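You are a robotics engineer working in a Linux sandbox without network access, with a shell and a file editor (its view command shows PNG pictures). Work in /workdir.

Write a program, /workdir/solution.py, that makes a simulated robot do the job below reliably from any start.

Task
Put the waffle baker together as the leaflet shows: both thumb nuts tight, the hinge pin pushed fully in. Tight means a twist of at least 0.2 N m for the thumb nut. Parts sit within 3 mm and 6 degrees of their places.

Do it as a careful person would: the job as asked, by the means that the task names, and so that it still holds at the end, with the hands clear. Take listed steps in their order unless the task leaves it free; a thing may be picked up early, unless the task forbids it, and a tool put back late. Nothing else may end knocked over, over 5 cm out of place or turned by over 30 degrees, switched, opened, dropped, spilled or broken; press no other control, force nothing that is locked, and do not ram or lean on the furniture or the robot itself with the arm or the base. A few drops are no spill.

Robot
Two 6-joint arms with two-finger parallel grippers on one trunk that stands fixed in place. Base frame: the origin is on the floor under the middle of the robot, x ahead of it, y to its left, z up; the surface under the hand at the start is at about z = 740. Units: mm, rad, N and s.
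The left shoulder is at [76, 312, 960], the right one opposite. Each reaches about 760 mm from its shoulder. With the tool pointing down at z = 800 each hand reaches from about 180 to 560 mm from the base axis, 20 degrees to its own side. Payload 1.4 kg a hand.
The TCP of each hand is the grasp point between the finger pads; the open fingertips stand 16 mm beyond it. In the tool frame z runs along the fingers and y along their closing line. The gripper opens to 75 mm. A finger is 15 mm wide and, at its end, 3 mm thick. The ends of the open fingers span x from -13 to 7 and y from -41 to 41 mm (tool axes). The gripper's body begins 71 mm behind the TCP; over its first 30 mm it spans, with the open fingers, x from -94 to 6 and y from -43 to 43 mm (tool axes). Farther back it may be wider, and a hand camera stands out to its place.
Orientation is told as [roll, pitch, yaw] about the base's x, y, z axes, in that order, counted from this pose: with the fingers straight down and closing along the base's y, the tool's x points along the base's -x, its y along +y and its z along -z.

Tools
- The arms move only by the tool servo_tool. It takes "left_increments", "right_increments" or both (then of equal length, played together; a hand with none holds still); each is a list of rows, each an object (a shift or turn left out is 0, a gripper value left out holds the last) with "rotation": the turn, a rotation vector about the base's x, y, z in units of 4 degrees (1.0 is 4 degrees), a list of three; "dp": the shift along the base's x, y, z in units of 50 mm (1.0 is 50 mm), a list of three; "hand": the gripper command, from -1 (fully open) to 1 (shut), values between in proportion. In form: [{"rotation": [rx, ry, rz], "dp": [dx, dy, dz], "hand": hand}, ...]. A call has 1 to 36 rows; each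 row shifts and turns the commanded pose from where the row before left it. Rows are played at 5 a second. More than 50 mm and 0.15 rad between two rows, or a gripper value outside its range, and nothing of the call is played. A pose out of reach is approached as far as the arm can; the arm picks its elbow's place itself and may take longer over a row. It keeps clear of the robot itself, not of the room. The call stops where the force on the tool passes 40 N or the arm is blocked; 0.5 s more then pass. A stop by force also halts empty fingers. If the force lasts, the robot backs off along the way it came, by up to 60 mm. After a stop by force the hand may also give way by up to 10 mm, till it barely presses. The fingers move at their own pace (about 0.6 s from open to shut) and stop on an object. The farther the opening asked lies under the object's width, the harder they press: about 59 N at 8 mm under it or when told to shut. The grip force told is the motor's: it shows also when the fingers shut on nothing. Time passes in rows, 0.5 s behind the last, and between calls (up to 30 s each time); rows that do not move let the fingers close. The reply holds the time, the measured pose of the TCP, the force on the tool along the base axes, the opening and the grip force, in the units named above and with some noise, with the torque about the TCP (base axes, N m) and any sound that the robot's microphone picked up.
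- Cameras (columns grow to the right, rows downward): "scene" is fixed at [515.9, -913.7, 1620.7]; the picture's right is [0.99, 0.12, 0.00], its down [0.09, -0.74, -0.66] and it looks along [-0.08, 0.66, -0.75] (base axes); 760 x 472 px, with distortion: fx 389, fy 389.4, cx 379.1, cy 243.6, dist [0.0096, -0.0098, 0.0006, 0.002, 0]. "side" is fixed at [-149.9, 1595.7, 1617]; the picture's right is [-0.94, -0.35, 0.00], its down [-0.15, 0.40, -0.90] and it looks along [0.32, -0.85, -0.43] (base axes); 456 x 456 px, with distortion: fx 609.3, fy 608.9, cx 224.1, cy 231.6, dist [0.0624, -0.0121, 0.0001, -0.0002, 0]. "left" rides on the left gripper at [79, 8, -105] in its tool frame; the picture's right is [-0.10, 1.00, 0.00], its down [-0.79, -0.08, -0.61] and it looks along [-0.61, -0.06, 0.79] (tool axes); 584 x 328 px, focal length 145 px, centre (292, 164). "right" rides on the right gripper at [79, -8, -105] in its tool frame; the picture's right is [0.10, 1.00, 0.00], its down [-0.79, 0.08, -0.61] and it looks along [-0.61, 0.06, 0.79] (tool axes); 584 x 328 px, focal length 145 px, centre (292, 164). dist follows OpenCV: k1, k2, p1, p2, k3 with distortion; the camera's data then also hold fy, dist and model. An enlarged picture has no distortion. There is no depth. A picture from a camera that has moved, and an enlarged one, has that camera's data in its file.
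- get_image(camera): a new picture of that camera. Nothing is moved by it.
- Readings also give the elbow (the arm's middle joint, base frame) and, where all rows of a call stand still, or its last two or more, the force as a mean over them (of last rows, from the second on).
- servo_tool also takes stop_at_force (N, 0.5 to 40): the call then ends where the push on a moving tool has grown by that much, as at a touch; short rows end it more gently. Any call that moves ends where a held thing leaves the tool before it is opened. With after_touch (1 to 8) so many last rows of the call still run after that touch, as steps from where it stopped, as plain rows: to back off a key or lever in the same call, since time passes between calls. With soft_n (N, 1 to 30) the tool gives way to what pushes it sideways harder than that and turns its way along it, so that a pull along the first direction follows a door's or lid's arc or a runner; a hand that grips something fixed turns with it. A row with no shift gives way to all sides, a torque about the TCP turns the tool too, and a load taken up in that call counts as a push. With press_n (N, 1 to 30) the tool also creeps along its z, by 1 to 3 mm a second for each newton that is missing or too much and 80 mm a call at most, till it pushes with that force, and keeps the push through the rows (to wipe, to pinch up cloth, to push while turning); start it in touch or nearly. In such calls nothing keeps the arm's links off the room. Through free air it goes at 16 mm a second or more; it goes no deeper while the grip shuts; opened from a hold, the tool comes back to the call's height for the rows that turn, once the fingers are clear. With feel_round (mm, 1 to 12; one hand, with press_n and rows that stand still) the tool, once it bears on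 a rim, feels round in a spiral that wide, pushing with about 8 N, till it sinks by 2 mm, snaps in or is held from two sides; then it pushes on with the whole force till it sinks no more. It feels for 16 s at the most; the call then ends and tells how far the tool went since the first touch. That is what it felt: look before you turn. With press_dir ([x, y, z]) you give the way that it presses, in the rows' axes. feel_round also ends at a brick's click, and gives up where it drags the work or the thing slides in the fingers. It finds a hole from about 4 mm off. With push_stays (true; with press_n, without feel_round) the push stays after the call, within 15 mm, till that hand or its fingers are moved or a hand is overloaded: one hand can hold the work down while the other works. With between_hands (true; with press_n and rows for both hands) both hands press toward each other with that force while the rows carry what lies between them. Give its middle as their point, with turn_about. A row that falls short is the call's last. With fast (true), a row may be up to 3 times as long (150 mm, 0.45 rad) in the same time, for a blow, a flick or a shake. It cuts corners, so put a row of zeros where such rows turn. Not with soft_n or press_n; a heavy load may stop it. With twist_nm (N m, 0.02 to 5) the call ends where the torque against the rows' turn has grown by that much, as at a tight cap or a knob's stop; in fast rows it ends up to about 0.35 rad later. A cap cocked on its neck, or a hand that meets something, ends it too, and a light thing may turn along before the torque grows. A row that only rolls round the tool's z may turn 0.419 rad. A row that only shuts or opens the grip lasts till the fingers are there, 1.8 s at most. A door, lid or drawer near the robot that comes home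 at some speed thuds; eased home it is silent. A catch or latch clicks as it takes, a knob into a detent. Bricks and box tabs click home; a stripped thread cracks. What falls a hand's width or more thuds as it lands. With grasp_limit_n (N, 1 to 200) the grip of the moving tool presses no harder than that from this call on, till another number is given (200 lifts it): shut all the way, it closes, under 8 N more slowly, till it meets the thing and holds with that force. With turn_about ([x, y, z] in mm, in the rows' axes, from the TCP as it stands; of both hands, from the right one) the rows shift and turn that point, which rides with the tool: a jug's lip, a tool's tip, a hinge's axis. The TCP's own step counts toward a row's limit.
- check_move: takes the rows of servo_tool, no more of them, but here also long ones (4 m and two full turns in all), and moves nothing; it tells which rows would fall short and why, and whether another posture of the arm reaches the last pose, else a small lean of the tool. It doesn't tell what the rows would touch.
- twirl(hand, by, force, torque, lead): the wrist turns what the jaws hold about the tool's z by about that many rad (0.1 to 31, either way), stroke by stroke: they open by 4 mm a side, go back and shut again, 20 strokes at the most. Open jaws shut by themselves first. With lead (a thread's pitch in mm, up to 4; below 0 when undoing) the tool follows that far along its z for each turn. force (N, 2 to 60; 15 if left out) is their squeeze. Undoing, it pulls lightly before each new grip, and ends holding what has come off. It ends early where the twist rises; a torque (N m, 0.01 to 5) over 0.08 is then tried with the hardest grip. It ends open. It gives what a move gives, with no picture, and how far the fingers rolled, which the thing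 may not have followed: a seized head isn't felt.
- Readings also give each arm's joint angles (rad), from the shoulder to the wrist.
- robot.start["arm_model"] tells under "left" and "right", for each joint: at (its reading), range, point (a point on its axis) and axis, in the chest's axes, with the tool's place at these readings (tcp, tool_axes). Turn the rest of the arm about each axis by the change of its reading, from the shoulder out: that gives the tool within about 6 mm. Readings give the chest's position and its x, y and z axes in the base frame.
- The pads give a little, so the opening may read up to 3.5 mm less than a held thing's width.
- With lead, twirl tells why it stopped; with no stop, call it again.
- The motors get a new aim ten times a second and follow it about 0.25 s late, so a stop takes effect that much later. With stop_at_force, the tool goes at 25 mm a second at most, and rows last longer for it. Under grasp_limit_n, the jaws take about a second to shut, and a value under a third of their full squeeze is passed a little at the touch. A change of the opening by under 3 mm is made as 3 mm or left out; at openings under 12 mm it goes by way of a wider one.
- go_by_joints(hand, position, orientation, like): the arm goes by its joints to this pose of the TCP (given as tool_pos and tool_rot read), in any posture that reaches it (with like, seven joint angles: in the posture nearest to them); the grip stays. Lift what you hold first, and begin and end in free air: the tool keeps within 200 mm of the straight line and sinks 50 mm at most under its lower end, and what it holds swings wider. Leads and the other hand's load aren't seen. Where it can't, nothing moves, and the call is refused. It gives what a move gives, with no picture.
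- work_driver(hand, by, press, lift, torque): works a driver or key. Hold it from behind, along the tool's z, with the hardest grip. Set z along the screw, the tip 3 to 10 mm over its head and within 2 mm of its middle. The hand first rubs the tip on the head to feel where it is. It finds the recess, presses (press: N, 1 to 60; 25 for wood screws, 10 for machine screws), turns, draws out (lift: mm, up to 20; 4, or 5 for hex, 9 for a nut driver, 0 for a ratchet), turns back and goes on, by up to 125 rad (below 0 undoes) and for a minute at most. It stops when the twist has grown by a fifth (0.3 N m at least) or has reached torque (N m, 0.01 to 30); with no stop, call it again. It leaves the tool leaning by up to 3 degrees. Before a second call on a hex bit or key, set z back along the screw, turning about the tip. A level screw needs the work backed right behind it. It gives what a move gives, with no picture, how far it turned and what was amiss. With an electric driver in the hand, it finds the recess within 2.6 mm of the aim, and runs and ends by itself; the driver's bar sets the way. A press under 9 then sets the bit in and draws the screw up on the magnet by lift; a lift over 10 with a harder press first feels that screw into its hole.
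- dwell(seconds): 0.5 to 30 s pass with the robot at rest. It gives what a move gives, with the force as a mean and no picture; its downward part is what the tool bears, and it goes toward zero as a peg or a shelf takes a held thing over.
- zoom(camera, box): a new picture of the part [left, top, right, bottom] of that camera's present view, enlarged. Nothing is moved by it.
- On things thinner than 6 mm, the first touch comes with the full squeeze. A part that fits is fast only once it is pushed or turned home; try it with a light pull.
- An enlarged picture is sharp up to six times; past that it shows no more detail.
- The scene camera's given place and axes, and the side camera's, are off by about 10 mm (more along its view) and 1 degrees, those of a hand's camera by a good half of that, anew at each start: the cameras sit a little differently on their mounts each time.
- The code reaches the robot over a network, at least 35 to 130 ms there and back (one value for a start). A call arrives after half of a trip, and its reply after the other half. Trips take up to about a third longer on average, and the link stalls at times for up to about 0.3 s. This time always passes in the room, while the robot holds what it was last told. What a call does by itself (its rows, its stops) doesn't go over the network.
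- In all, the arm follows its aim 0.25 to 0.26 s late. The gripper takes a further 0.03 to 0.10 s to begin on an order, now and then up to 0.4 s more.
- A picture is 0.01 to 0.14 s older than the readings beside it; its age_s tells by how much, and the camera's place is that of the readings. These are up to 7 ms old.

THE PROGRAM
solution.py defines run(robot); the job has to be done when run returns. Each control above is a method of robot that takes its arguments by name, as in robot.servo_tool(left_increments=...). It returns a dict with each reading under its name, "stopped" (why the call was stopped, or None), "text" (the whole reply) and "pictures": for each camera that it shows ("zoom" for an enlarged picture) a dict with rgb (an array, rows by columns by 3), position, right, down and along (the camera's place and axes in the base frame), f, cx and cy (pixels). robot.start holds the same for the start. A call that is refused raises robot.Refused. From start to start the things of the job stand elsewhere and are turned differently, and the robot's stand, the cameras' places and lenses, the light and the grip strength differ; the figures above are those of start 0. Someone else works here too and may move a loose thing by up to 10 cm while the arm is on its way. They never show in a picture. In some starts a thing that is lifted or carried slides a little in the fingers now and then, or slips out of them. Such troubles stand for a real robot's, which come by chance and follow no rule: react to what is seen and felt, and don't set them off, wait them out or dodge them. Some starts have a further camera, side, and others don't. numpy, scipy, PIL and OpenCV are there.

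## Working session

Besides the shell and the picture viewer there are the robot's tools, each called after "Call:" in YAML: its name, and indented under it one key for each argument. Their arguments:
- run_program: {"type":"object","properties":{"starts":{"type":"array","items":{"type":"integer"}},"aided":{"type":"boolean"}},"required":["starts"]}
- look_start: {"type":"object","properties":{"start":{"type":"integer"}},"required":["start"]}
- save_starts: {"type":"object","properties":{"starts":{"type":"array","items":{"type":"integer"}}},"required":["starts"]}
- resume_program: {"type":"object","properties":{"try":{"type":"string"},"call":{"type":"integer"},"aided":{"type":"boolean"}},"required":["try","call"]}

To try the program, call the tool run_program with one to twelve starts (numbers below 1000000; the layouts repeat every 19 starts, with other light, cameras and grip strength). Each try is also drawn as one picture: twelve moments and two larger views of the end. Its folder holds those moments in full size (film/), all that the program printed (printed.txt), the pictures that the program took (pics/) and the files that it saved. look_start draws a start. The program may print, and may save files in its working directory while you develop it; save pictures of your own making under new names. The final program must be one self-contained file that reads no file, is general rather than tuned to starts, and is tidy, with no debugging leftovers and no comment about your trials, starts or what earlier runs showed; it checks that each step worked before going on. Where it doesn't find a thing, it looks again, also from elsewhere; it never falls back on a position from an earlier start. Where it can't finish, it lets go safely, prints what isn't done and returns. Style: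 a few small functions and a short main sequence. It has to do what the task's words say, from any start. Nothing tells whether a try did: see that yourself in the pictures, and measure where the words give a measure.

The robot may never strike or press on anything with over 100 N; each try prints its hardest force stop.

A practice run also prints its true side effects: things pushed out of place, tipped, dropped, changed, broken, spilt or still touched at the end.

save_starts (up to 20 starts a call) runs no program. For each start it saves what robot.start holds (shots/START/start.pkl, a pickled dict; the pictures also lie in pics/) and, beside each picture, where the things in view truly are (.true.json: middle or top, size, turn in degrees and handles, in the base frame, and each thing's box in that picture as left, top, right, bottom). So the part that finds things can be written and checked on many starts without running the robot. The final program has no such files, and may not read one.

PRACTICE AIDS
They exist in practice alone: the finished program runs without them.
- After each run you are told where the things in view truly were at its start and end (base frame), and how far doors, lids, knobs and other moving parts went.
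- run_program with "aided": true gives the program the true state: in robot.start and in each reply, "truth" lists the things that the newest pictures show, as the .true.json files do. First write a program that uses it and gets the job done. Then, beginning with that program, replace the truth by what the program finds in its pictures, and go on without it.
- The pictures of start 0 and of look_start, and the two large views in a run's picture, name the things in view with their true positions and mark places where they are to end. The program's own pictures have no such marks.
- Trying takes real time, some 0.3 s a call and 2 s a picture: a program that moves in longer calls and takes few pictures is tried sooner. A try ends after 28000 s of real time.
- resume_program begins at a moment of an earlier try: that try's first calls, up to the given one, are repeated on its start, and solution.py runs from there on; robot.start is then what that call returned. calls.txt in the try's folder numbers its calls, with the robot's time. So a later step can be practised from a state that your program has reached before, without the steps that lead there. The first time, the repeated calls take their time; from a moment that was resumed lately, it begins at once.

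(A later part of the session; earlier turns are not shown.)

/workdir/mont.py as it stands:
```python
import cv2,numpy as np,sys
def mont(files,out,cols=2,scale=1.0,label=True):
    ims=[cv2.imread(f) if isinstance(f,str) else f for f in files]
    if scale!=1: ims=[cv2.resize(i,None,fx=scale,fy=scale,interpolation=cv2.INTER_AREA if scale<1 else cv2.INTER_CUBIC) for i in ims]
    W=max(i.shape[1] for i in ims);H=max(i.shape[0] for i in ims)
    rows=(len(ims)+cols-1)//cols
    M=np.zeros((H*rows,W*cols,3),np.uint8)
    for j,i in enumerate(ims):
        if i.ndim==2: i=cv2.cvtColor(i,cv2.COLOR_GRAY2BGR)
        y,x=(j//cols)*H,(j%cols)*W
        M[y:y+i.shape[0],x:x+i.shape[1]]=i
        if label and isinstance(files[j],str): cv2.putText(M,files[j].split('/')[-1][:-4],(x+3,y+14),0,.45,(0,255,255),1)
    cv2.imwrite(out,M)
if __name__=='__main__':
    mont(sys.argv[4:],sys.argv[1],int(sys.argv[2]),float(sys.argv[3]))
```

```bash
cd /workdir && cat src/30_vision.py && cat src/20_shapes.py && cat dev/t14.py && cat dev/x4.py && cat dev/x5.py
```

```text
# ---------------------------------------------------------------- fitting a shape to a picture

RANDOM = np.random.default_rng(0)


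def sample(image, pixels):
    return cv2.remap(image, pixels.astype(np.float32), None, cv2.INTER_LINEAR, borderMode=cv2.BORDER_REPLICATE)


class View:
    """A picture from a hand camera, prepared for finding edges. Poses here are in the camera's frame."""

    def __init__(self, picture, hands):
        self.rgb, self.focal = picture['rgb'], picture['f']
        self.centre = np.array([picture['cx'], picture['cy']]) - 0.5
        self.light = cv2.GaussianBlur(np.log(self.rgb + np.float32(20)), (0, 0), 0.8)
        self.depths = self.hand_depths(hands)
        du, dv = (cv2.Sobel(self.light, -1, *order, scale=1 / 8) for order in ((1, 0), (0, 1)))
        strength = (du * du + dv * dv).mean(2)
        self.grain = max(np.sqrt(np.median(strength)), 0.004)
        nearby = cv2.dilate(strength, np.ones((5, 5), np.uint8))
        weight = (self.depths > 0) * (0.62 / (nearby + (4 * self.grain) ** 2) + 0.52 / (nearby + 0.01))
        self.directions = {0: np.dstack([(du * du - dv * dv).mean(2), (2 * du * dv).mean(2)]) * weight[..., None]}

    def pixels(self, points):
        return points[..., :2] * (self.focal / np.maximum(points[..., 2:], 1)) + self.centre

    def hand_depths(self, hands):
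        """How far the camera sees at each pixel before it meets a hand; zero at the border and for its own hand."""
        depths = np.zeros(self.rgb.shape[:2], np.float32)
        depths[3:-3, 3:-3] = 2000
        for tool, width, own in hands:
            body = list(itertools.product((8, -40 if own else -94), (-66, 66), (-54, -125)))
            for corners in (apply(tool, corners) for corners in fingers(width) + [body]):
                if own or corners[:, 2].min() > 20:
                    hull, depth = cv2.convexHull(self.pixels(corners).astype(np.int32)), 0 if own else corners[3, 2]
                    covered = cv2.fillConvexPoly(np.zeros(depths.shape, np.uint8), hull, 1)
                    cv2.polylines(covered, [hull], True, 1, int(self.focal / 70) + 2)
                    np.minimum(depths, depth, out=depths, where=covered > 0)
        return depths

    def in_sight(self, points):
        return (20 < points[:, 2]) & (points[:, 2] < sample(self.depths, self.pixels(points)[None])[0])

    def shows(self, shape, place):
        """The share of the shape that lies in the picture and beside the hands."""
        return self.in_sight(apply(place, shape.edges[:, :3])).mean()

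    def edges(self, shape, place, others=()):
        """The shape's edge points that can be seen, and their normals in the picture."""
        eye = inv(place)[:3, 3]
        points, along = shape.outline(eye)
        seen = apply(place, points)
        pixels = self.pixels(seen)
        shown = self.in_sight(seen)
        for solid, where in [(shape, place), *others]:
            if shown.any():
                shown[shown] = ~solid.hides(apply(inv(where), seen[shown]), inv(where)[:3, 3])
        tangents = unit(self.pixels(apply(place, points + 0.1 * along)) - pixels)
        return points[shown], tangents[shown] @ [[0, 1], [-1, 0]]

    def bias(self, shape, place, others):
        """The covariance of a fitted pose that comes from edges lying a little off where the shape has them."""
        points = np.r_[self.edges(shape, place, others)[0], np.eye(3)]
        middle, size = points.mean(0), norm(points.std(0))
        ways = np.r_[0.25 * np.eye(6)[:3], [np.r_[0.3 / size * (middle - inv(place)[:3, 3]), 0, 0, 0]],
                     0.2 / size * np.c_[np.cross(middle, np.eye(3)), np.eye(3)]]
        return ways.T @ ways

    def agreement(self, place, points, normals, twists, blur):
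        """For each small change of the pose, how well the picture's edges run like the shape's: up to about 1."""
        if blur not in self.directions:
            self.directions[blur] = cv2.GaussianBlur(self.directions[0], (0, 0), blur) * np.hypot(1, blur)
        motions = np.concatenate([np.broadcast_to(np.eye(3)[:, None], (3, len(points), 3)),
                                  np.cross(np.eye(3)[:, None], points)]) @ place[:3, :3].T
        seen = (twists.astype(np.float32) @ motions.reshape(6, -1).astype(np.float32)).reshape(len(twists), -1, 3)
        found = sample(self.directions[blur], self.pixels(seen + apply(place, points).astype(np.float32)))
        doubled = np.c_[normals[:, 0] ** 2 - normals[:, 1] ** 2, 2 * normals.prod(1)]
        return np.minimum(np.einsum('npk,pk->np', found, doubled), 1).mean(1)

    def contrast(self, shape, place, shifts):
        """For each shift of the shape, how clearly its tint stands out: up to 0.5."""
        if shape.tint is None:
            return np.full(len(shifts), 0.5)
        tinted, plain = (sample(self.light, self.pixels(apply(place, points + shifts[:, None]))) @ shape.tint
                         for points in (shape.tinted, shape.plain))
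        return np.clip(tinted.mean(1) - np.sort(plain)[:, -3], 0, 0.5)

    def leverage(self, place, points, normals):
        """How many pixels each edge point moves along its normal for a change of the pose."""
        seen = apply(place, points)
        push = np.c_[normals, -(normals * seen[:, :2]).sum(1) / seen[:, 2]] * self.focal / seen[:, 2:] @ place[:3, :3]
        return np.c_[push, np.cross(points, push)]

    def offsets(self, pixels, normals, reach):
        """How far along each normal the picture's edge lies, and whether there is one."""
        steps = np.arange(-reach - 1, reach + 1.1, 0.5)
        track, along = pixels[:, None] + steps[:, None] * normals[:, None], normals[:, None, ::-1] * [1, -1]
        profile = sum(sample(self.light, track + side * along) for side in (-1.5, 0, 1.5)) / 3
        slope = np.sqrt(((profile[:, 2:] - profile[:, :-2]) ** 2).mean(2))
        before, here, after = slope[:, :-2], slope[:, 1:-1], slope[:, 2:]
        peaks = (here > before) & (here >= after) & (here > 2 * self.grain)
        merit = peaks * np.sqrt(here) * np.exp(-1.4 * (steps[2:-2] / reach) ** 2)
        best = np.arange(len(pixels)), merit.argmax(1)
        between = 0.25 * (before - after)[best] / np.minimum((before - 2 * here + after)[best], -1e-9)
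        return steps[2:-2][best[1]] + between, merit[best] > 0


def rough_fits(view, shape, guess, spread, others):
    """Searches the likely poses, coarse to fine, and gives the few best as changes of the guess."""
    points, normals = view.edges(shape, guess, others)
    if len(points) < 12:
        return []
    points, normals = (a[::len(points) // 150 + 1] for a in (points, normals))
    leverage, sure = view.leverage(guess, points, normals), inv(spread)
    stiffness = leverage.T @ leverage / len(points)
    coarsest = min(0.6 * np.sqrt(np.trace(stiffness @ spread)), 0.12 * norm(view.pixels(apply(guess, points)).std(0)))
    best, scatter = np.zeros((1, 6)), 1.5 * spread
    for blur in [blur for blur in (8, 5, 3, 2) if blur < coarsest] + [1.5, 1]:
        near, anywhere = (RANDOM.normal(size=(1500, 6)) @ np.linalg.cholesky(cov).T for cov in (scatter, spread))
        twists = np.r_[best, RANDOM.choice(best, 1500) + near, anywhere * RANDOM.uniform(0, 1.2, (1500, 1))]
        merit = view.agreement(guess, points, normals, twists, blur) - 0.004 * (twists @ sure * twists).sum(1)
        best, scatter = twists[np.argsort(-merit)[:60]], inv(sure + stiffness / (0.6 * blur) ** 2)
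    kept = []
    for twist in best:
        if all((twist - other) @ stiffness @ (twist - other) > 4 for other in kept):
            kept.append(twist)
    return kept[:3] + [np.zeros(6)]


def fine_fit(view, shape, guess, spread, others, twist):
    """Draws the edge points onto the nearest edges. Gives the quality of the fit, the pose and its covariance."""
    place, sure, expected = guess @ exp(twist), inv(spread), len(view.edges(shape, guess, others)[0])
    for reach in (4, 3, 2.5, 2, 2):
        points, normals = view.edges(shape, place, others)
        if len(points) < 12:
            return 0.0, guess, spread
        offset, found = view.offsets(view.pixels(apply(place, points)), normals, reach)
        leverage, twist, step = view.leverage(place, points, normals), log(inv(guess) @ place), np.zeros(6)
        noise = np.hypot(0.4, 0.2 * view.focal / place[2, 3]) * np.sqrt(max(len(points) / 25, 1))
        for width in (reach, 0.6 * reach, 0.5 * reach, 0.5 * reach):
            weighted = leverage.T * found / (1 + ((offset - leverage @ step) / width) ** 2) ** 2 / noise ** 2
            left = inv(sure + weighted @ leverage)
            step = left @ (weighted @ offset - sure @ twist)
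        place = place @ exp(step)
    quality = view.agreement(place, points, normals, np.zeros((1, 6)), 0)[0]
    return quality * len(points) / (max(len(points), expected) + 6) - 0.003 * twist @ sure @ twist, place, left


def fit(view, shape, guess, spread, others=()):
    fits = [fine_fit(view, shape, guess, spread, others, twist)
            for twist in rough_fits(view, shape, guess, spread, others)]
    return max(fits, key=lambda found: found[0], default=(0.0, guess, spread))


# ---------------------------------------------------------------- shapes

class Shape:
    """Edge points to look for, and solids that hide things and stand in the way.

    Its tint, a mix of red, green and blue, is stronger at the tinted points than at the plain ones.
    """

    def __init__(self, tint=None, tinted=None, plain=None):
        self.edges, self.boxes, self.rods = np.zeros((0, 10)), [], []
        self.tint, self.tinted, self.plain = tint, tinted, plain

    def edge(self, points, along, radius=0, outward=(0, 0, 0)):
        """With a radius, the points lie on the axis of a round bar, or of a rounded corner that faces outward."""
        along, outward = (unit(np.broadcast_to(v, points.shape)) for v in (along, outward))
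        for side in (radius, -radius) if radius else (0,):
            self.edges = np.r_[self.edges, np.c_[points, along, outward, np.full(len(points), side)]]

    def line(self, start, end, count, *rounding):
        way = np.subtract(end, start)
        self.edge(start + np.outer(0.05 + 0.9 * (np.arange(count) + 0.5) / max(count, 1), way), way, *rounding)

    def circle(self, centre, radius, count, axis=2):
        angle = 2 * np.pi * (np.arange(count)[:, None] + 0.5) / max(count, 1)
        u, v = np.eye(3)[axis - 2], np.eye(3)[axis - 1]
        self.edge(centre + radius * (np.cos(angle) * u + np.sin(angle) * v), np.cos(angle) * v - np.sin(angle) * u)

    def box(self, low, high, counts=(0, 0, 0), radius=0):
        self.boxes.append((np.add(low, 0.3 * radius), np.add(high, -0.3 * radius)))
        self.wires(np.add(low, radius), np.add(high, -radius), counts, radius)

    def wires(self, low, high, counts, radius=0):
        for corner in sorted(set(itertools.product(*zip(low, high)))):
            for axis in np.flatnonzero(np.equal(corner, low)):
                along = np.arange(3) == axis
                self.line(corner, np.where(along, high, corner), counts[axis],
                          radius, np.where(np.equal(corner, low), -1, 1) * ~along)

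    def rod(self, start, length, radius, counts=(0, 0, 0), axis=2, bore=0):
        """A cylinder or tube; counts are the edge points along it, round its start and round its end."""
        end = start + length * np.eye(3)[axis]
        self.rods.append((np.array(start, float), length, radius, axis, bore))
        self.line(start, end, counts[0], radius)
        for centre, count in ((start, counts[1]), (end, counts[2])):
            self.circle(centre, radius, count, axis)
            self.circle(centre, bore, count if bore else 0, axis)

    def outline(self, eye):
        points, along, outward, radius = np.split(self.edges, (3, 6, 9), 1)
        aside = np.sign(radius) * unit(np.cross(along, points - eye))
        real = (aside * outward).sum(1) >= 0.7 * norm(outward, axis=1) * norm(aside, axis=1)
        return (points + abs(radius) * aside)[real], along[real]

    def hides(self, points, eye, skin=0.35):
        """Which points lie behind one of the solids."""
        rays = eye - points + 1e-6
        hidden = np.zeros(len(points), bool)
        for low, high in self.boxes:
            a, b = (low + skin - points) / rays, (high - skin - points) / rays
            hidden |= np.maximum(np.minimum(a, b).max(1), 0) < np.minimum(np.maximum(a, b).min(1), 1)
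        for start, length, radius, axis, bore in self.rods:
            a, b = (start[axis] + [[skin], [length - skin]] - points[:, axis]) / rays[:, axis]
            origin, ray = np.delete(points - start, axis, 1), np.delete(rays, axis, 1)
            square = (ray * ray).sum(1)
            nearest = -(origin * ray).sum(1) / square
            miss = (origin * origin).sum(1) / square - nearest ** 2
            outer, inner = (np.sqrt(np.maximum(r * r / square - miss, 0))
                            for r in (radius - skin, bore + skin if bore else 0))
            enter = np.maximum(np.maximum(np.minimum(a, b), 0), nearest - outer)
            leave = np.minimum(np.minimum(np.maximum(a, b), 1), nearest + outer)
            hidden |= (enter < leave) & ((enter < nearest - inner) | (leave > nearest + inner))
        return hidden

    def distance(self, points):
        """How far each point is from the nearest solid."""
        beyond = [np.maximum(low - points, points - high) for low, high in self.boxes]
        for start, length, radius, axis, bore in self.rods:
            out, up = norm(np.delete(points - start, axis, -1), axis=-1), points[..., axis] - start[axis]
            beyond.append(np.stack([np.maximum(out - radius, bore - out if bore else -radius),
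                                    np.maximum(-up, up - length)], -1))
        return np.min([norm(np.maximum(d, 0), axis=-1) + np.minimum(d.max(-1), 0) for d in beyond], 0)


# The baker's frame: origin on the table under the heater, x toward the hinge, y toward the post with the blind hole.
STUDS = np.array([[0, 100.0, 74], [0, -100, 74]])
HINGE = np.array([97.2, -26.9, 78.3])
PIN_TIP = np.array([67.0, 0, 0])
DARK, RED, GOLD = np.array([[-1, 0, 0], [1, -1, 0], [0, 1, -1]], np.float32)


def hoop(radius, z, count=12):
    angle = np.arange(count) * 2 * np.pi / count
    return np.c_[radius * np.cos(angle), radius * np.sin(angle), np.full(count, z)]


def base_shape():
    shape = Shape(RED, hoop(105, 22) * [0.15, 1, 1] - 125 * X, hoop(35, 50))
    shape.box((-150, -118, 4), (118, 118, 22), (30, 30, 0), 5.5)
    shape.rod((0, 0, 22), 24, 50, (4, 30, 50))
    shape.rod((0, 0, 46), 4, 46, (0, 0, 50))
    for y in STUDS[:, 1]:
        shape.rod((0, y, 22), 28, 8, (6, 0, 16))
        shape.rod((0, y, 50), 24, 2.9, (8, 0, 0))
        shape.circle((0, y, 74), 2.3, 6)
    shape.box((89.5, -26.9, 22), (110.1, -17.2, 89), (5, 3, 10))
    shape.box((89.5, 17.2, 22), (110.1, 33.6, 89), (5, 4, 10))
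    for y in (-26.9, -17.2, 17.2):
        shape.circle((HINGE[0], y, HINGE[2]), 4.7, 10, axis=1)
    return shape


def ring_shape():
    shape = Shape()
    shape.rod((0, 0, 0), 20, 87, (3, 0, 70), bore=84)
    shape.rod((0, 0, 0), 3, 85, bore=51.1)
    shape.rod((0, 0, 0), 11, 54.1, (0, 0, 50), bore=51.1)
    for radius, z in ((87, 0), (84, 3), (51.1, 0)):
        shape.circle((0, 0, z), radius, 50)
    return shape


def grid_shape():
    shape = Shape(DARK, hoop(55, 12, 20), hoop(100, 0))
    shape.rod((0, 0, 0), 18, 70, (3, 0, 70), bore=66)
    shape.rod((0, 0, 0), 8, 70, (0, 50, 0))
    for low, high, hole in ((69, 113, 100), (-113, -69, -100)):
        shape.box((-12.9, low, 0), (12.9, high, 9.7), (8, 10, 2))
        shape.circle((0, hole, 9.7), 3.9, 16)
    shape.wires((-1.7, -65, 14.5), (1.7, 65, 14.5), (0, 16, 0))
    shape.wires((-65, -1.7, 14.5), (65, 1.7, 14.5), (16, 0, 0))
    for x, y in itertools.product((-57, -42, -27, -12, 12, 27, 42, 57), repeat=2):
        if np.hypot(x, y) < 59:
            shape.wires((x - 3.7, y - 3.7, 14), (x + 3.7, y + 3.7, 14), (1, 1, 0))
    return shape


def lid_shape():
    shape = Shape(DARK, hoop(5, 56, 6), hoop(55, 28))
    shape.rod((0, 0, 0), 21, 75, (3, 70, 70))
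    shape.rod((0, 0, 21), 7, 60)
    shape.rod((0, 0, 28), 7, 40)
    shape.box((71, -15.9, 5.5), (107.3, 15.9, 24.6), (12, 10, 4))
    for y in (-15.9, 15.9):
        shape.circle((97, y, 15), 4.7, 10, axis=1)
    shape.box((-40.3, -9.3, 47), (49.2, 9.3, 61), (24, 6, 3), 2)
    return shape


def nut_shape():
    shape = Shape(GOLD, hoop(10, 11), np.r_[hoop(34, 17, 5), -hoop(34, 17, 5), [38 * Z, -38 * Z]] + 11 * Z)
    shape.rod((0, 0, 6.3), 12.7, 13.1, (7, 30, 30))
    shape.rod((0, 0, 0), 6.3, 8, (3, 16, 0))
    for z in (0, 19):
        shape.circle((0, 0, z), 3.1, 10)
    return shape


def pin_shape():
    """The origin is in the middle of the head, and x runs toward the tip."""
    shape = Shape(DARK, hoop(5, 0, 6), hoop(21, 0))
    shape.rod((-10.5, 0, 0), 21.1, 8.75, (12, 28, 28), axis=0)
    shape.rod((10.6, 0, 0), 51.4, 3.85, (20, 0, 14), axis=0)
    shape.circle(PIN_TIP, 1.7, 6, axis=0)
    return shape


def board_shape():
    """The white board that the small parts lie on or near."""
    shape = Shape(-DARK, hoop(35, 8), hoop(100, 0))
    shape.box((-75, -50, 0), (75, 50, 8), (24, 16, 0), 1)
    return shape


# The corners of a finger in the tool's frame, y counted from its pad: first along its outline as the camera sees it.
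FINGER = np.array([[3, 23.9, -46], [5, 7.2, -10], [7, 1.1, 16], [7, 0, 16], [-8.5, -0.3, 14.2], [-63, 3, -46],
                   [8, 4.5, -62], [3, 28, -58], [-94, 4, -56], [-94, 28, -62]])


def fingers(width):
    return [(FINGER + [0, width / 2, 0]) * [1, side, 1] for side in (1, -1)]


def finger_shape(width):
    shape = Shape()
    for corners in fingers(width):
        for start, count in ((0, 12), (1, 12), (2, 2), (3, 3), (4, 12)):
            shape.line(corners[start], corners[start + 1], count)
    return shape

_cand=candidate
CANDS=[]
def candidate(bench,view,camera,part,cells):
    r=_cand(bench,view,camera,part,cells);keep();say('CAND',view.no,r[0],e6(r[1]));CANDS.append((DBG.calls,view.no,view.args,camera,cells));pickle.dump(CANDS,open('cands.pkl','wb'));return r
def run(robot):
    robot.start=dict(robot.start);robot.start['pictures']={s:robot.get_image(camera=s)['pictures'][s] for s in('left','right')}
    bench=Bench(robot)
    for arm in bench.arms: park(bench,arm);calibrate(bench,arm)
    bench.base.expect(shift(506,-81,740)@turn(Z,-4*DEG),doubt((3,3,.3),(.2,.2,1)))
    for q,seat in zip([bench.ring,bench.grid,*bench.nuts,bench.lid],[RING_SEAT,GRID_SEAT,*NUT_SEATS,LID_SEAT]): q.expect(bench.base.pose@shift(z=-5.8*(q.name=='nut'))@seat.goals[0],doubt(1,1),bench.base)
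    for arm,sw in((bench.right,0),(bench.right,25),(bench.left,0),(bench.left,-25)):
        face(bench,arm,bench.base.pose[:3,3],420,sw);look(bench,arm,*bench.baker(),at=bench.base.frame(60))
    pin=bench.pin;pin.mishaps=1
    survey(bench,[pin],(300,40))
    say('KNOWN',pin.known)
    if pin.known: install(bench,pin,PIN_SEAT,push_home)
    let_go(bench)
run=wrap(run)
exec(open('/workdir/dev/repro.py').read())
np.set_printoptions(precision=2)
run='042_start57010';C=pickle.load(open(f'/workdir/runs/{run}/cands.pkl','rb'));Zs=sorted(glob.glob(f'/workdir/runs/{run}/pics/*_zoom.png'),key=lambda f:int(f.split('/')[-1].split('_')[0]))
true=shift(343,-87,747)@turn(Z,263*DEG)@turn(Y,5.3*DEG)@shift(-28)
for call,no,args,cam,cells in C:
    v=View(*args);b=state(run,call);p=b.pin;p.mishaps=1;p.anchor=None
    if v.shows(p.shape,inv(cam)@true)<.5: continue
    q,T,_=fit(v,p.shape,inv(cam)@true,np.diag(doubt((6,6,9),4)**2))
    tin,pl=(sample(v.light,v.pixels(apply(T,P))[None])[0]@p.shape.tint for P in(p.shape.tinted,p.shape.plain))
    r=candidate(b,v,cam,p,cells)
    print(no,'q',round(q,2),'shows',round(v.shows(p.shape,T),2),'contrast',v.contrast(p.shape,T,np.zeros((1,3))),'cell',norm(cells-true[:2,3],axis=1).min().round(),np.sort(tin.mean()-pl)[:7],'->',round(r[0],2),e6(r[1]))
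    if no in(12,42,43,39):
        im=draw(v,p.shape,T);c=v.pixels(apply(T,[28,0,0]));h=int(60*v.focal/T[2,3]);cv2.imwrite(f'v/c{no}.png',cv2.resize(cv2.getRectSubPix(im,(2*h,2*h),tuple(map(float,c))),(320,320),interpolation=cv2.INTER_CUBIC))
exec(open('/workdir/dev/repro.py').read())
np.set_printoptions(precision=2)
run='042_start57010';C=pickle.load(open(f'/workdir/runs/{run}/cands.pkl','rb'))
true=shift(343,-87,747)@turn(Z,263*DEG)@turn(Y,5.3*DEG)@shift(-28)
_fit=fit;F=[]
def fit(v,s,g,sp,o=()): r=_fit(v,s,g,sp,o);F.append((g,r));return r
rows=[]
for call,no,args,cam,cells in C:
    v=View(*args);b=state(run,call);p=b.pin;p.mishaps=1;p.anchor=None;F.clear()
    candidate(b,v,cam,p,cells)
    if v.shows(p.shape,inv(cam)@true)>.9: fit(v,p.shape,inv(cam)@true,np.diag(doubt((6,6,9),4)**2));n=len(F)-1
    else: n=99
    for i,(g,(q,T,_)) in enumerate(F):
        if q<.2 or v.shows(p.shape,T)<.95: continue
        ok=all(norm(v.pixels(apply(T,m))-v.pixels(apply(inv(cam)@true,m)))*T[2,3]/v.focal<10 for m in([0,0,0],[60,0,0]))
        P,N=v.edges(p.shape,T);sh=v.agreement(T,P,N,np.outer([-25,25],np.eye(6)[0]),0)
        dark=lambda pts:sample(v.light,v.pixels(apply(T,pts))[None])[0]@DARK
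        tin=np.median(dark(hoop(5.5,0,12)));ax=tin-dark(np.array([[x,y,0] for x in(-17,-22) for y in(-4,0,4)])).mean();fr=tin-dark(np.array([[x,y,0] for x in(20,25) for y in(-6,-2,0,2,6)])).mean()
        rows.append((ok,i==n,no,q,v.contrast(p.shape,T,np.zeros((1,3)))[0],b.base.shape.distance(apply(inv(b.base.pose)@cam@g,[0,0,0])),*sh,ax,fr))
rows.sort(key=lambda r:(-r[0],-r[3]));last=None;k=0
for r in rows:
    if (r[2],round(r[3],2))!=last and k<34: print(int(r[0]),'*' if r[1] else ' ',r[2],np.array(r[3:]));k+=1
    last=(r[2],round(r[3],2))
print('false with ax>.25:',[(r[2],np.array(r[3:])) for r in rows if not r[0] and min(r[-2:])>.25][:6])
p.expect(true,doubt(1,1))
try: r=Route(b,p,PIN_SEAT);print(r.arm.side,r.grasps.thickness,e6(r.grasp@DOWN),r.lying(r.arm,(true@r.grasp)[None],r.grasps.opening))
except Trouble as e: print(e)
```

```bash
cd /workdir && cat dev/debug.py && cat dev/repro.py && cat dev/full.py && ls runs | tail -70 | tr '\n' ' ' && du -sh runs && df -h /workdir | tail -1
```

```text
# ================================================================ development hooks (not in the final program)
import pickle, time, traceback, os
np.set_printoptions(precision=1, suppress=True, linewidth=200)
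NAMES={'waffle baker base':'base','drip ring':'ring','waffle grid':'grid','waffle baker lid':'lid','hinge pin':'pin','thumb nut':'nut','small parts board':'board'}
MIDDLE=dict(base=(-16,0,44.5),ring=(0,0,10),grid=(0,0,9),lid=(16,0,30.5),pin=(28,0,0),nut=(0,0,9.5),fingers=(0,0,0),board=(0,0,8))
class DBG: fits=[]; n=0; truth=[]; q=0; t0=time.time(); clock=0; calls=0; bench=None; raw=[]
import re
LOG=open('log.txt','w')
def say(*a):
    t=' '.join(f'{x:.2f}' if isinstance(x,float) else str(x) for x in a);t=re.sub(r'-?0\.(?=[ \]])','0',re.sub(r' +',' ',t).replace('[ ','[')).replace(' ]',']');t=re.sub(r'(\d)\.(?=[ \]])',r'\1',t)
    LOG.write(f'c{DBG.calls} {t}\n');LOG.flush()
_print=print
def print(*a): say('PRINT',*a);_print(*a)
class Spy:
    def __init__(s,r): s.r=r;s.start=r.start;s.Refused=r.Refused
    def __getattr__(s,k):
        def f(**kw):
            r=getattr(s.r,k)(**kw);DBG.calls+=1
            if k in('zoom','get_image'): DBG.truth=r.get('truth') or []
            DBG.clock=r.get('clock',DBG.clock)
            if r.get('stopped'): say('STOP',r['stopped'][:150])
            if 'short by' in r['text']: say('SHORT',[l for l in r['text'].split('\n') if 'short by' in l])
            if k=='servo_tool':
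                for l in r['text'].split('\n'):
                    if l and not l.startswith(('left','right','chest','clock','stopped')): say('TEXT',l,[k for k in r if not k.startswith(('left','right','chest'))])
            return r
        return f
STATES={}
def keep():
    b=DBG.bench
    STATES[DBG.calls]=dict(mean=b.belief.mean.copy(),cov=b.belief.cov.copy(),parts=[(p.anchor,p.holder and (p.holder.side if p.held else 'base')) for p in b.parts],arms=[(a.aim,a.mount) for a in b.arms])
def restore(b,st):
    b.belief.mean[:]=st['mean'];b.belief.cov[:]=st['cov']
    for p,(a,h) in zip(b.parts,st['parts']): p.anchor=a;p.holder=h and getattr(b,h)
    for a,v in zip(b.arms,st['arms']): a.aim,a.mount=v
_rows=Arm.rows
def rows(self,*a,**k): keep();return _rows(self,*a,**k)
Arm.rows=rows
_fit=fit
def fit(view,shape,guess,spread,others=()):
    r=_fit(view,shape,guess,spread,others);DBG.fits=DBG.fits[-1:]+[(r,guess,spread,others)];return r
_snap=Arm.snap
def snap(self,*a,**k):
    v=_snap(self,*a,**k);DBG.n+=1;v.no=DBG.n;v.im=np.ascontiguousarray(v.rgb[:,:,::-1]).copy();cv2.imwrite(f'o{v.no:03d}.jpg',v.im);return v
Arm.snap=snap
_View=View.__init__
def vinit(self,picture,hands): _View(self,picture,hands);self.args=({k:picture[k] for k in('rgb','f','cx','cy')},hands)
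View.__init__=vinit
OBS=[]
def dots(view,shape,place,others,col):
    for p in view.pixels(apply(place,view.edges(shape,place,others)[0])): cv2.circle(view.im,tuple(np.round(p*16).astype(int)),16,col,-1,cv2.LINE_AA,4)
def e6(T): return np.r_[T[:3,3],Rotation.from_matrix(T[:3,:3]).as_euler('xyz',degrees=True)]
_observe=observe
def observe(bench,arm,view,part,*a,**k):
    DBG.fits=[];ok=_observe(bench,arm,view,part,*a,**k);wide=len(DBG.fits)>1 and DBG.fits[1][0][0]>max(DBG.fits[0][0][0],SEEN)+.05;(q,T,left),g,sp,oth=DBG.fits[int(wide)]
    OBS.append(dict(no=view.no,args=view.args,name=part.name,held=bool(part.holder),side=arm.side,q=q,T=T,g=g,sp=sp,cam=arm.camera,oth=[(p.name,w) for p,(_,w) in zip(bench.others(part),oth)]))
    dots(view,part.shape,T,oth,((0,255,0) if not part.held else (255,255,0)) if ok else (0,0,255));cv2.imwrite(f'o{view.no:03d}.jpg',view.im)
    m=apply(part.pose,MIDDLE[part.name]);tr=[t for t in DBG.truth if NAMES.get(t['name'])==part.name];txt=''
    if tr:
        t=min(tr,key=lambda t:norm(t['centre']-m));txt=f"err {m-t['centre']} tilt {t['tilt']}"
    rel=inv(bench.base.pose)@part.pose if part.name not in('base','fingers') and bench.base.anchor is not None else part.pose
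    say(f"o{view.no} {arm.side[0]} {part.name}{'*' if part.held else ''}{' WIDE' if wide else ''} q{q:.2f} n{len(view.edges(part.shape,T,oth)[0])} inn",log(inv(g)@T)*[1,1,1,57,57,57],'at',e6(rel),txt)
    return ok
_Bench=Bench.__init__
def binit(self,robot): _Bench(self,robot);DBG.bench=self
Bench.__init__=binit
def wrap(main):
    def run(robot):
        try: main(Spy(robot))
        except Exception: say(traceback.format_exc());_print('EXC',traceback.format_exc()[-150:])
        keep();pickle.dump(STATES,open('states.pkl','wb'));pickle.dump([dict(o,args=(dict(o['args'][0],rgb=None),o['args'][1])) for o in OBS],open('obs.pkl','wb'));say('cpu',round(time.process_time()),'real',round(time.time()-DBG.t0),'pics',DBG.n,'clock',DBG.clock)
    return run
_read=Arm.read
def aread(self,reply): _read(self,reply);self.force=np.array(reply[self.side+'_wrist_force']);self.torque=np.array(reply[self.side+'_torque'])
Arm.read=aread
import warnings;warnings.filterwarnings('ignore',message='Gimbal')
__name__='x'
exec(open('/workdir/dev/plan.py').read())
def state(run,call):
    l=int(run.split('start')[1])%19;b=setup(l);S=pickle.load(open(f'/workdir/runs/{run}/states.pkl','rb'));st=S[max(k for k in S if k<=call)]
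    b.belief.mean[:]=st['mean'];b.belief.cov[:]=st['cov']
    for p,(a,h) in zip(b.parts,st['parts']): p.anchor=a;p.holder=h and getattr(b,h)
    for a,v in zip(b.arms,st['arms']): a.aim,a.mount=v;a.posture=postures(a.root,a.aim);a.reading=a.aim
    return b

run=wrap(run)
032_start30 032_start34 032_start47 033_start23 033_start25 034_start57 034_start58 034_start60 034_start61 034_start62 034_start64 034_start65 034_start70 034_start71 034_start73 034_start74 034_start75 035_start100 035_start111 035_start113 035_start20425 035_start4183 035_start78 035_start82 035_start85 035_start86 035_start87 035_start88 035_start91 036_start1368 036_start20425 037_start20425 038_start1901 038_start1902 038_start1903 038_start1904 038_start1907 038_start1908 038_start1912 038_start1913 038_start1914 038_start1915 038_start1916 038_start1917 039_start1902 040_start3800 040_start3801 040_start3802 040_start3804 040_start3805 040_start3806 040_start3809 040_start3810 040_start3811 040_start3813 040_start3814 040_start3818 041_start57000 041_start57002 041_start57003 041_start57006 041_start57007 041_start57008 041_start57010 041_start57012 041_start57013 041_start57015 041_start57016 041_start57017 042_start57010 12G	runs
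/dev/vda        252G   14G   68G  17% /
```

```bash
cd /workdir && cat src/85_handling.py src/90_main.py && time python3 dev/x5.py
```

```text
# ---------------------------------------------------------------- handling the parts

def tool_for(part, place):
    """Where the hand must be for the part that it holds to be at this place."""
    return place @ inv(part.pose) @ part.holder.pose


def gripped(arm, grasps):
    return max(grasps.thickness - 4, EMPTY) < arm.width < grasps.thickness + 0.8


def misfit(bench, part, seat, aside=0):
    """How far the part has yet to go along its way in, and how far its marks are out of line."""
    marks = apply(inv(bench.base.pose) @ part.pose, seat.marks)
    errors = marks - [apply(goal, seat.marks) + aside for goal in seat.goals]
    return -(errors @ seat.way).mean(), norm(np.cross(errors, seat.way), axis=-1).max(1).min()


def sits(bench, part, seat):
    distance, miss = misfit(bench, part, seat)
    say('SITS', part.name, distance, miss)
    return distance < seat.slack and miss < 4 + 0.1 * seat.slack


def raised(tool, height):
    """The tool higher up in the plane of its fingers and, from 25 mm on, out from under the slab."""
    up, out = (way - (way @ tool[:3, 1]) * tool[:3, 1] for way in (Z, X))
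    return shift(*height * unit(up) + min(height / 25, 1) * max(SLAB_EDGE + 48 - tool[0, 3], 0) * out) @ tool


def lift(bench, arm, part, seat):
    """Lifts the held part; one that is in its seat is first drawn out of it."""
    distance, miss = misfit(bench, part, seat)
    if distance < seat.depth and miss < 12:
        arm.glide(arm.pose, shift(*bench.base.pose[:3, :3] @ seat.way * (distance - seat.depth - 8)) @ arm.pose, pace=6)
    arm.glide(raised(arm.commanded, 25))


def check_hold(bench, arm, part):
    if arm.width < EMPTY or not look(bench, arm, part):
        raise Trouble(f'the {part.name} has slipped')


def take(bench, arm, part, grasps, grasp):
    park(bench, arm.other)
    travel(bench, arm, raised(part.pose @ grasp, 45), grasps.opening)
    for height in (24, 20):
        if not look(bench, arm, part):
            raise Trouble(f'the {part.name} is not where it was')
        arm.settle(raised(part.pose @ grasp, height))
    arm.nudge(gap(arm.pose, part.pose @ grasp), pace=5, stop_at_force=20)
    say('DOWN', e6(inv(part.pose @ grasp) @ arm.pose), arm.force)
    arm.grip(0)
    say('GRIP', arm.width, e6(inv(part.pose @ grasp) @ arm.pose), arm.force)
    if not gripped(arm, grasps):
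        raise Trouble(f'the fingers have missed the {part.name}')
    part.expect(part.pose, doubt(2, 3), arm)


def release(bench, arm, holder=None):
    """Takes the load off the fingers, opens them a little and draws them back."""
    arm.play([arm.pose, arm.width + (4.5 if arm.width < 6 else 11)])
    part = bench.load(arm)
    if part:
        part.expect(part.pose, doubt(2, 2) if part.name in SMALL else doubt(1.2, 0.7), holder)
    arm.glide(raised(arm.commanded, 25) @ shift(z=-5), raised(arm.commanded, 45) @ shift(z=-15))


def put_down(bench, arm, part, place):
    travel(bench, arm, tool_for(part, shift(z=25) @ place))
    look(bench, arm, part)
    arm.settle(tool_for(part, shift(z=10) @ place), within=1.5)
    arm.nudge(gap(arm.pose, tool_for(part, shift(z=-3) @ place)), pace=4, stop_at_force=20)
    release(bench, arm)
    lay(bench, part, part.pose)
    look(bench, arm, part)


def post_observer(bench, arm, part, seat, goal):
    """Brings the free hand's camera to the seat, and takes stock of the baker with both cameras."""
    points = np.vstack([apply(bench.base.pose @ seat.before(out) @ goal, seat.marks) for out in (0, seat.depth + 5)])
    busy = [tool_for(part, shift(z=up) @ bench.base.pose @ goal) for up in (0, 50)]
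    travel(bench, arm.other, vantage(bench, arm.other, points, 290, 0, 55 if part.name == 'nut' else 35, busy), width=0)
    for mounted in bench.baker(part):
        mounted.loosen(doubt((0.7, 0.7, 0.1), (0.05, 0.05, 0.4)))
    if not any([look(bench, eye, *bench.baker(part)) for eye in (arm, arm.other)]):
        raise Trouble('the base is not where it was')


def watch(bench, arm, part):
    """Sees from two sides how the part stands to the baker. Tells whether it was seen."""
    frame = np.r_[part.frame(18), [part.pose[:3, 3] - 34 * Z]]
    for wider in (1, 4):
        part.loosen(wider * doubt(0.4, 0.4))
        if any([part in look(bench, eye, *bench.baker(part), part, at=frame) for eye in (arm, arm.other)]):
            return True
    return False


def insert(bench, arm, part, seat, goal):
    """Steers the part into its seat by sight. It backs off where it catches, and after a while tries a little aside."""
    way, aside = bench.base.pose[:3, :3] @ seat.way, np.zeros(3)
    sag = gap(arm.pose, arm.commanded)
    for count in range(60):
        seen = watch(bench, arm, part)
        distance, miss = misfit(bench, part, seat, aside)
        pressed, inside = max((gap(arm.pose, arm.commanded) - sag)[:3] @ way, 0), distance < seat.depth - 1.2
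        if arm.width < EMPTY or not (seen or distance < seat.slack) or (miss > 18 if inside else count > 40):
            break
        say('INS', count, 'd', distance, 'miss', miss, 'pressed', pressed, arm.force)
        astray = inside and miss > seat.play + 3.3 + 0.1 * seat.slack
        if not astray and distance < (seat.slack if pressed > 20 or arm.stops else 0.5 + 0.25 * pressed):
            return
        if astray or pressed > (25 if part.name == 'pin' and inside else 8):
            wanted = seat.depth + 3 + pressed
        elif inside:
            wanted = max(distance - min(seat.depth / 3, 14), -2)
            goal = goal @ turn(Z, seat.wiggle * (-1) ** count)
        elif miss > seat.play * (1 + count / 30):
            wanted = np.clip(distance - 0.5, seat.depth + 1, seat.depth + 3 + min(miss, 8))
        else:
            wanted = min(distance - 2.5, seat.depth + 3)
        if count in range(16, 40, 6) and not inside:
            aside = apply(turn(seat.way, 0.4 * count), seat.play * np.cross(X, seat.way))
        step = gap(arm.pose, tool_for(part, bench.base.pose @ shift(*aside) @ seat.before(distance) @ goal))
        arm.nudge(0.7 * step + np.r_[(distance - wanted) * way, 0, 0, 0], pace=20 if inside and seat.wiggle else 4)
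    lift(bench, arm, part, seat)
    raise Trouble(f'the {part.name} has not gone in')


def carry(bench, part, seat):
    """Takes the part to its seat, or to a stop on the table on the way there."""
    route = part.route = Route(bench, part, seat)
    arm = route.arm
    say('ROUTE', part.name, arm.side, e6(route.grasp @ DOWN))
    take(bench, arm, part, route.grasps, route.grasp)
    lift(bench, arm, part, seat)
    check_hold(bench, arm, part)
    say('HELD', arm.width, e6(inv(part.pose) @ arm.pose @ inv(route.grasp)))
    goal = route.next_place()[0]
    if goal is not None:
        travel(bench, arm, tool_for(part, bench.base.pose @ seat.before(seat.depth + 18) @ goal))
        check_hold(bench, arm, part)
    if goal is None or arm.room(tool_for(part, bench.base.pose @ seat.before(seat.depth) @ goal)) < 0:
        say('STAGE', goal is None)
        return put_down(bench, arm, part, route.next_place()[1])
    post_observer(bench, arm, part, seat, goal)
    insert(bench, arm, part, seat, goal)
    release(bench, arm, bench.base)
    if not (watch(bench, arm, part) and sits(bench, part, seat)):
        raise Trouble(f'the {part.name} does not sit')


# ---------------------------------------------------------------- the job

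def let_go(bench):
    """Puts down what is still held, and draws both hands back."""
    for arm in sorted(bench.arms, key=lambda arm: bench.load(arm) is not None):
        part = bench.load(arm)
        if part and arm.width > EMPTY and arm.stops < 2:
            put_down(bench, arm, part, part.route.next_place()[1])
        elif part or arm.pose[2, 3] < TABLE + 120:
            release(bench, arm)
        park(bench, arm)


def take_stock(bench, part, seat):
    """Finds out anew where the base and the part are."""
    if not look_again(bench, bench.base, doubt((40, 40, 0), (0, 0, 5))):
        raise Trouble('the base is not to be seen')
    last = part.pose if part.known else bench.base.pose
    goal = min(bench.base.pose @ seat.goals, key=lambda goal: norm(gap(goal, last)[3:]))
    if part.known and norm(gap(goal, last)[:2]) < 70:
        for guess in (last, goal):
            part.expect(guess, doubt(2, 2), bench.base)
            if look_again(bench, part, doubt(12, 8)):
                part.expect(part.pose, doubt(1, 1), bench.base if sits(bench, part, seat) else None)
                return
    part.anchor = part.holder = None
    survey(bench, [part], last[:3, 3])


def install(bench, part, seat, fasten=None):
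    """Works on one part until it sits and is fast. After a mishap it takes stock and goes on from there."""
    in_doubt = False
    for _ in range(14):
        try:
            if in_doubt or not part.known:
                let_go(bench)
                take_stock(bench, part, seat)
                in_doubt = False
            if not part.known:
                break
            if part.holder is bench.base:
                return fasten and fasten(bench, part, seat)
            carry(bench, part, seat)
        except (Trouble, bench.robot.Refused) as trouble:
            print(f'Mishap: {trouble}.')
            in_doubt, part.mishaps = True, part.mishaps + 1
    raise Trouble(f'the {part.name} could not be ' + ('fitted' if part.known else 'found'))


def run(robot):
    bench = Bench(robot)
    left_to_do = ['drip ring', 'grid', 'left thumb nut', 'right thumb nut', 'lid', 'hinge pin']
    try:
        for arm in bench.arms:
            park(bench, arm)
            calibrate(bench, arm)
        find_all(bench)
        for step in ((bench.ring, RING_SEAT), (bench.grid, GRID_SEAT), *zip(bench.nuts, NUT_SEATS, [tighten] * 2),
                     (bench.lid, LID_SEAT), (bench.pin, PIN_SEAT, push_home)):
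            install(bench, *step)
            say('DONE', left_to_do[0])
            left_to_do.pop(0)
        print('The waffle baker is together.')
    except (Trouble, robot.Refused) as trouble:
        print(f'Giving up, as {trouble}. Not done: {", ".join(left_to_do)}.')
    try:
        let_go(bench)
    except (Trouble, robot.Refused) as trouble:
        print(f'The hands may not be clear: {trouble}.')
1 * 48 [ 0.42  0.14 21.81  0.07  0.18  0.49  0.68]
1 * 42 [ 0.41  0.5  21.52  0.12  0.06  0.03  0.56]
1   10 [ 0.38  0.06 20.48  0.07  0.07 -0.02  0.47]
1   42 [ 0.36  0.5  15.83  0.08 -0.01  0.02  0.59]
0 * 20 [ 0.37  0.13 18.67  0.05  0.12  0.19  0.41]
0   51 [0.37 0.   2.15 0.37 0.35 0.03 0.01]
0   47 [0.36 0.   1.01 0.35 0.34 0.01 0.02]
0   19 [0.35 0.03 0.99 0.38 0.37 0.08 0.11]
0   51 [0.35 0.   1.86 0.37 0.37 0.04 0.02]
0   51 [0.34 0.   2.66 0.39 0.18 0.01 0.05]
0   12 [0.34 0.23 3.96 0.14 0.17 0.21 0.36]
0   37 [0.34 0.   2.38 0.31 0.35 0.03 0.07]
0   57 [  0.34   0.5  516.98   0.07   0.08   0.7    0.44]
0   23 [0.33 0.   5.97 0.35 0.36 0.06 0.08]
0   55 [  0.33   0.06 477.28   0.1    0.09   0.14   0.02]
0   47 [0.32 0.07 7.61 0.22 0.37 0.27 0.04]
0 * 12 [ 0.32  0.19 18.02  0.07  0.1   0.25  0.48]
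0   39 [ 0.32  0.    7.92  0.16  0.07  0.41 -0.07]
0   42 [ 0.32  0.5  15.83 -0.01  0.1   0.58  0.5 ]
0   23 [0.32 0.01 6.94 0.35 0.29 0.08 0.11]
0   48 [ 0.31  0.    8.21  0.18  0.22 -0.    0.09]
0   62 [  0.31   0.19 477.48   0.25   0.22   0.11   0.27]
0   21 [0.31 0.04 7.35 0.25 0.3  0.04 0.11]
0   16 [ 0.31  0.49  5.84  0.18  0.22 -0.19  0.34]
0   20 [ 0.31  0.27 14.81  0.28  0.3  -0.01  0.03]
0   10 [ 0.31  0.13 18.45  0.08  0.08  0.52  0.21]
0   19 [0.3  0.   0.27 0.32 0.18 0.03 0.1 ]
0   62 [  0.3    0.   471.67   0.14   0.22  -0.03  -0.4 ]
0   15 [ 0.3   0.17  4.83  0.3   0.25 -0.03  0.02]
0   20 [ 0.3   0.29 14.95  0.28  0.27  0.07  0.08]
0 * 39 [ 0.3   0.   21.3   0.11  0.06 -0.09  0.23]
0   12 [ 0.3   0.06 16.43  0.12  0.15  0.05  0.05]
0   57 [  0.3    0.5  518.32   0.01   0.13   0.54   0.5 ]
0   51 [ 0.3   0.   -1.12  0.24  0.28 -0.01  0.04]
false with ax>.25: [(57, array([  0.34,   0.5 , 516.98,   0.07,   0.08,   0.7 ,   0.44])), (12, array([ 0.32,  0.19, 18.02,  0.07,  0.1 ,  0.25,  0.48])), (42, array([ 0.32,  0.5 , 15.83, -0.01,  0.1 ,  0.58,  0.5 ])), (57, array([  0.3 ,   0.5 , 518.32,   0.01,   0.13,   0.54,   0.5 ])), (43, array([0.25, 0.5 , 2.82, 0.09, 0.1 , 0.31, 0.35])), (43, array([ 0.25,  0.3 , 21.52,  0.06,  0.05,  0.39,  0.51]))]
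left 7 [23, 0, 12, 0, -10, 0] [0.18]
real	1m28.679s
user	2m25.129s
sys	0m3.001s
```

```bash
cd /workdir && time python3 dev/x4.py; python3 mont.py v/m.png 4 1 v/c12.png v/c39.png v/c42.png v/c43.png; head -40 dev/plan.py
```

```text
10 q 0.38 shows 0.81 contrast [0.14] cell 34.0 [-0.17 -0.13  0.14  0.35  0.36  0.48  0.51] -> 0.22 [362, 42, 750, 0, 11, -87]
12 q 0.34 shows 1.0 contrast [0.19] cell 34.0 [-0.18 -0.02  0.19  0.23  0.24  0.47  0.48] -> 0.26 [360, -75, 750, 0, 7, 75]
15 q 0.47 shows 0.77 contrast [0.29] cell 4.0 [0.14 0.27 0.29 0.58 0.59 0.66 0.7 ] -> 0.24 [355, -55, 750, 0, 2, 81]
20 q 0.37 shows 1.0 contrast [0.13] cell 63.0 [-0.18 -0.07  0.13  0.22  0.26  0.38  0.51] -> 0.25 [378, -198, 750, 0, 7, -4]
21 q 0.25 shows 0.71 contrast [0.] cell 39.0 [-0.32 -0.3  -0.05 -0.04  0.14  0.17  0.25] -> 0.22 [598, -210, 750, 0, 2, 173]
39 q 0.3 shows 1.0 contrast [0.] cell 34.0 [-0.47 -0.2  -0.18  0.05  0.12  0.15  0.24] -> 0.1 [360, -58, 750, 0, 4, -75]
42 q 0.41 shows 1.0 contrast [0.5] cell 4.0 [0.25 0.51 0.58 0.58 0.75 0.83 0.85] -> 0.29 [352, -55, 750, 0, 5, -103]
43 q 0.24 shows 1.0 contrast [0.31] cell 8.0 [0.18 0.24 0.31 0.52 0.6  0.61 0.62] -> 0.18 [363, -55, 750, 0, 7, 82]
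48 q 0.42 shows 1.0 contrast [0.15] cell 63.0 [-0.15 -0.12  0.15  0.26  0.27  0.39  0.55] -> 0.19 [402, -195, 750, 0, 2, 175]
# offline route planning on the true layouts
exec(open('/workdir/dev/load.py').read())
np.set_printoptions(precision=0)
def e6(T): return np.r_[T[:3,3],Rotation.from_matrix(T[:3,:3]).as_euler('xyz',degrees=True)].round().astype(int).tolist()
NAMES={'waffle baker base':'base','drip ring':'ring','waffle grid':'grid','waffle baker lid':'lid','hinge pin':'pin','thumb nut':'nut','small parts board':'board'}
MID=dict(base=(-16,0,44.5),ring=(0,0,10),grid=(0,0,9),lid=(16,0,30.5),pin=(28,0,0),nut=(0,0,9.5),board=(0,0,8))
YAW=dict(base=90,grid=90,lid=90,pin=180)
def setup(l,dx=float(__import__("os").environ.get("DX",0))):
    class R: start=pickle.load(open(f'/workdir/shots/{l}/start.pkl','rb'))
    b=Bench(R)
    for t in things(l):
        n=NAMES.get(t['name'])
        if n:
            p=[p for p in b.parts if p.name==n and not p.known][0]
            p.expect(shift(dx)@shift(*t["centre"])@turn(Z,(t['yaw']+YAW.get(n,0))*DEG)@turn(Y,5*DEG*(n=='pin'))@shift(*-np.array(MID[n])),doubt(1,1))
    return b
def lean(T): return int(round(np.arccos(-T[2,2])/DEG*np.sign(T[2,0]*-1 or 1)))
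if __name__=='__main__':
  for l in map(int,sys.argv[1:]) if sys.argv[1:] else range(19):
    b=setup(l);out=[];t0=time.time();nuts=sorted(b.nuts,key=lambda n:-n.pose[1,3])
    for p,seat in zip([b.ring,b.grid,*nuts,b.lid,b.pin],[RING_SEAT,GRID_SEAT,*NUT_SEATS,LID_SEAT,PIN_SEAT]):
        s=p.name+':'
        for k in range(4):
            try: r=Route(b,p,seat)
            except Trouble as e: s+='FAIL';p.expect(b.base.pose@seat.goals[0],doubt(1,1),b.base);break
            a=r.arm;a.posture=postures(a.root,p.pose@r.grasp);c=r.lying(a,(p.pose@r.grasp)[None],r.grasps.opening)[0]
            goal,stop=r.next_place();s+=f"{a.side[0].upper()}{lean(r.grasp)}{'s' if r.grasps.thickness==7 else ''}({c:.1f})"
            if goal is None: p.expect(stop,doubt(1,1));s+=f'>{e6(stop)[0]},{e6(stop)[1]}>'
            else:
                s+=f'({r.seating(a,r.grasp[None],r.grasps.thickness).min():.1f})';p.expect(b.base.pose@goal,doubt(1,1),b.base);break
        if p.name=='nut': a,T=widest_stroke(b,p,seat);s+=f'[{a.side[0]}{lean(T[0])} {7*len(T)-7}]'
        out.append(s)
    print(l,' '.join(out),f'{time.time()-t0:.0f}s',flush=True)
real	0m16.586s
user	0m26.549s
sys	0m0.762s
```

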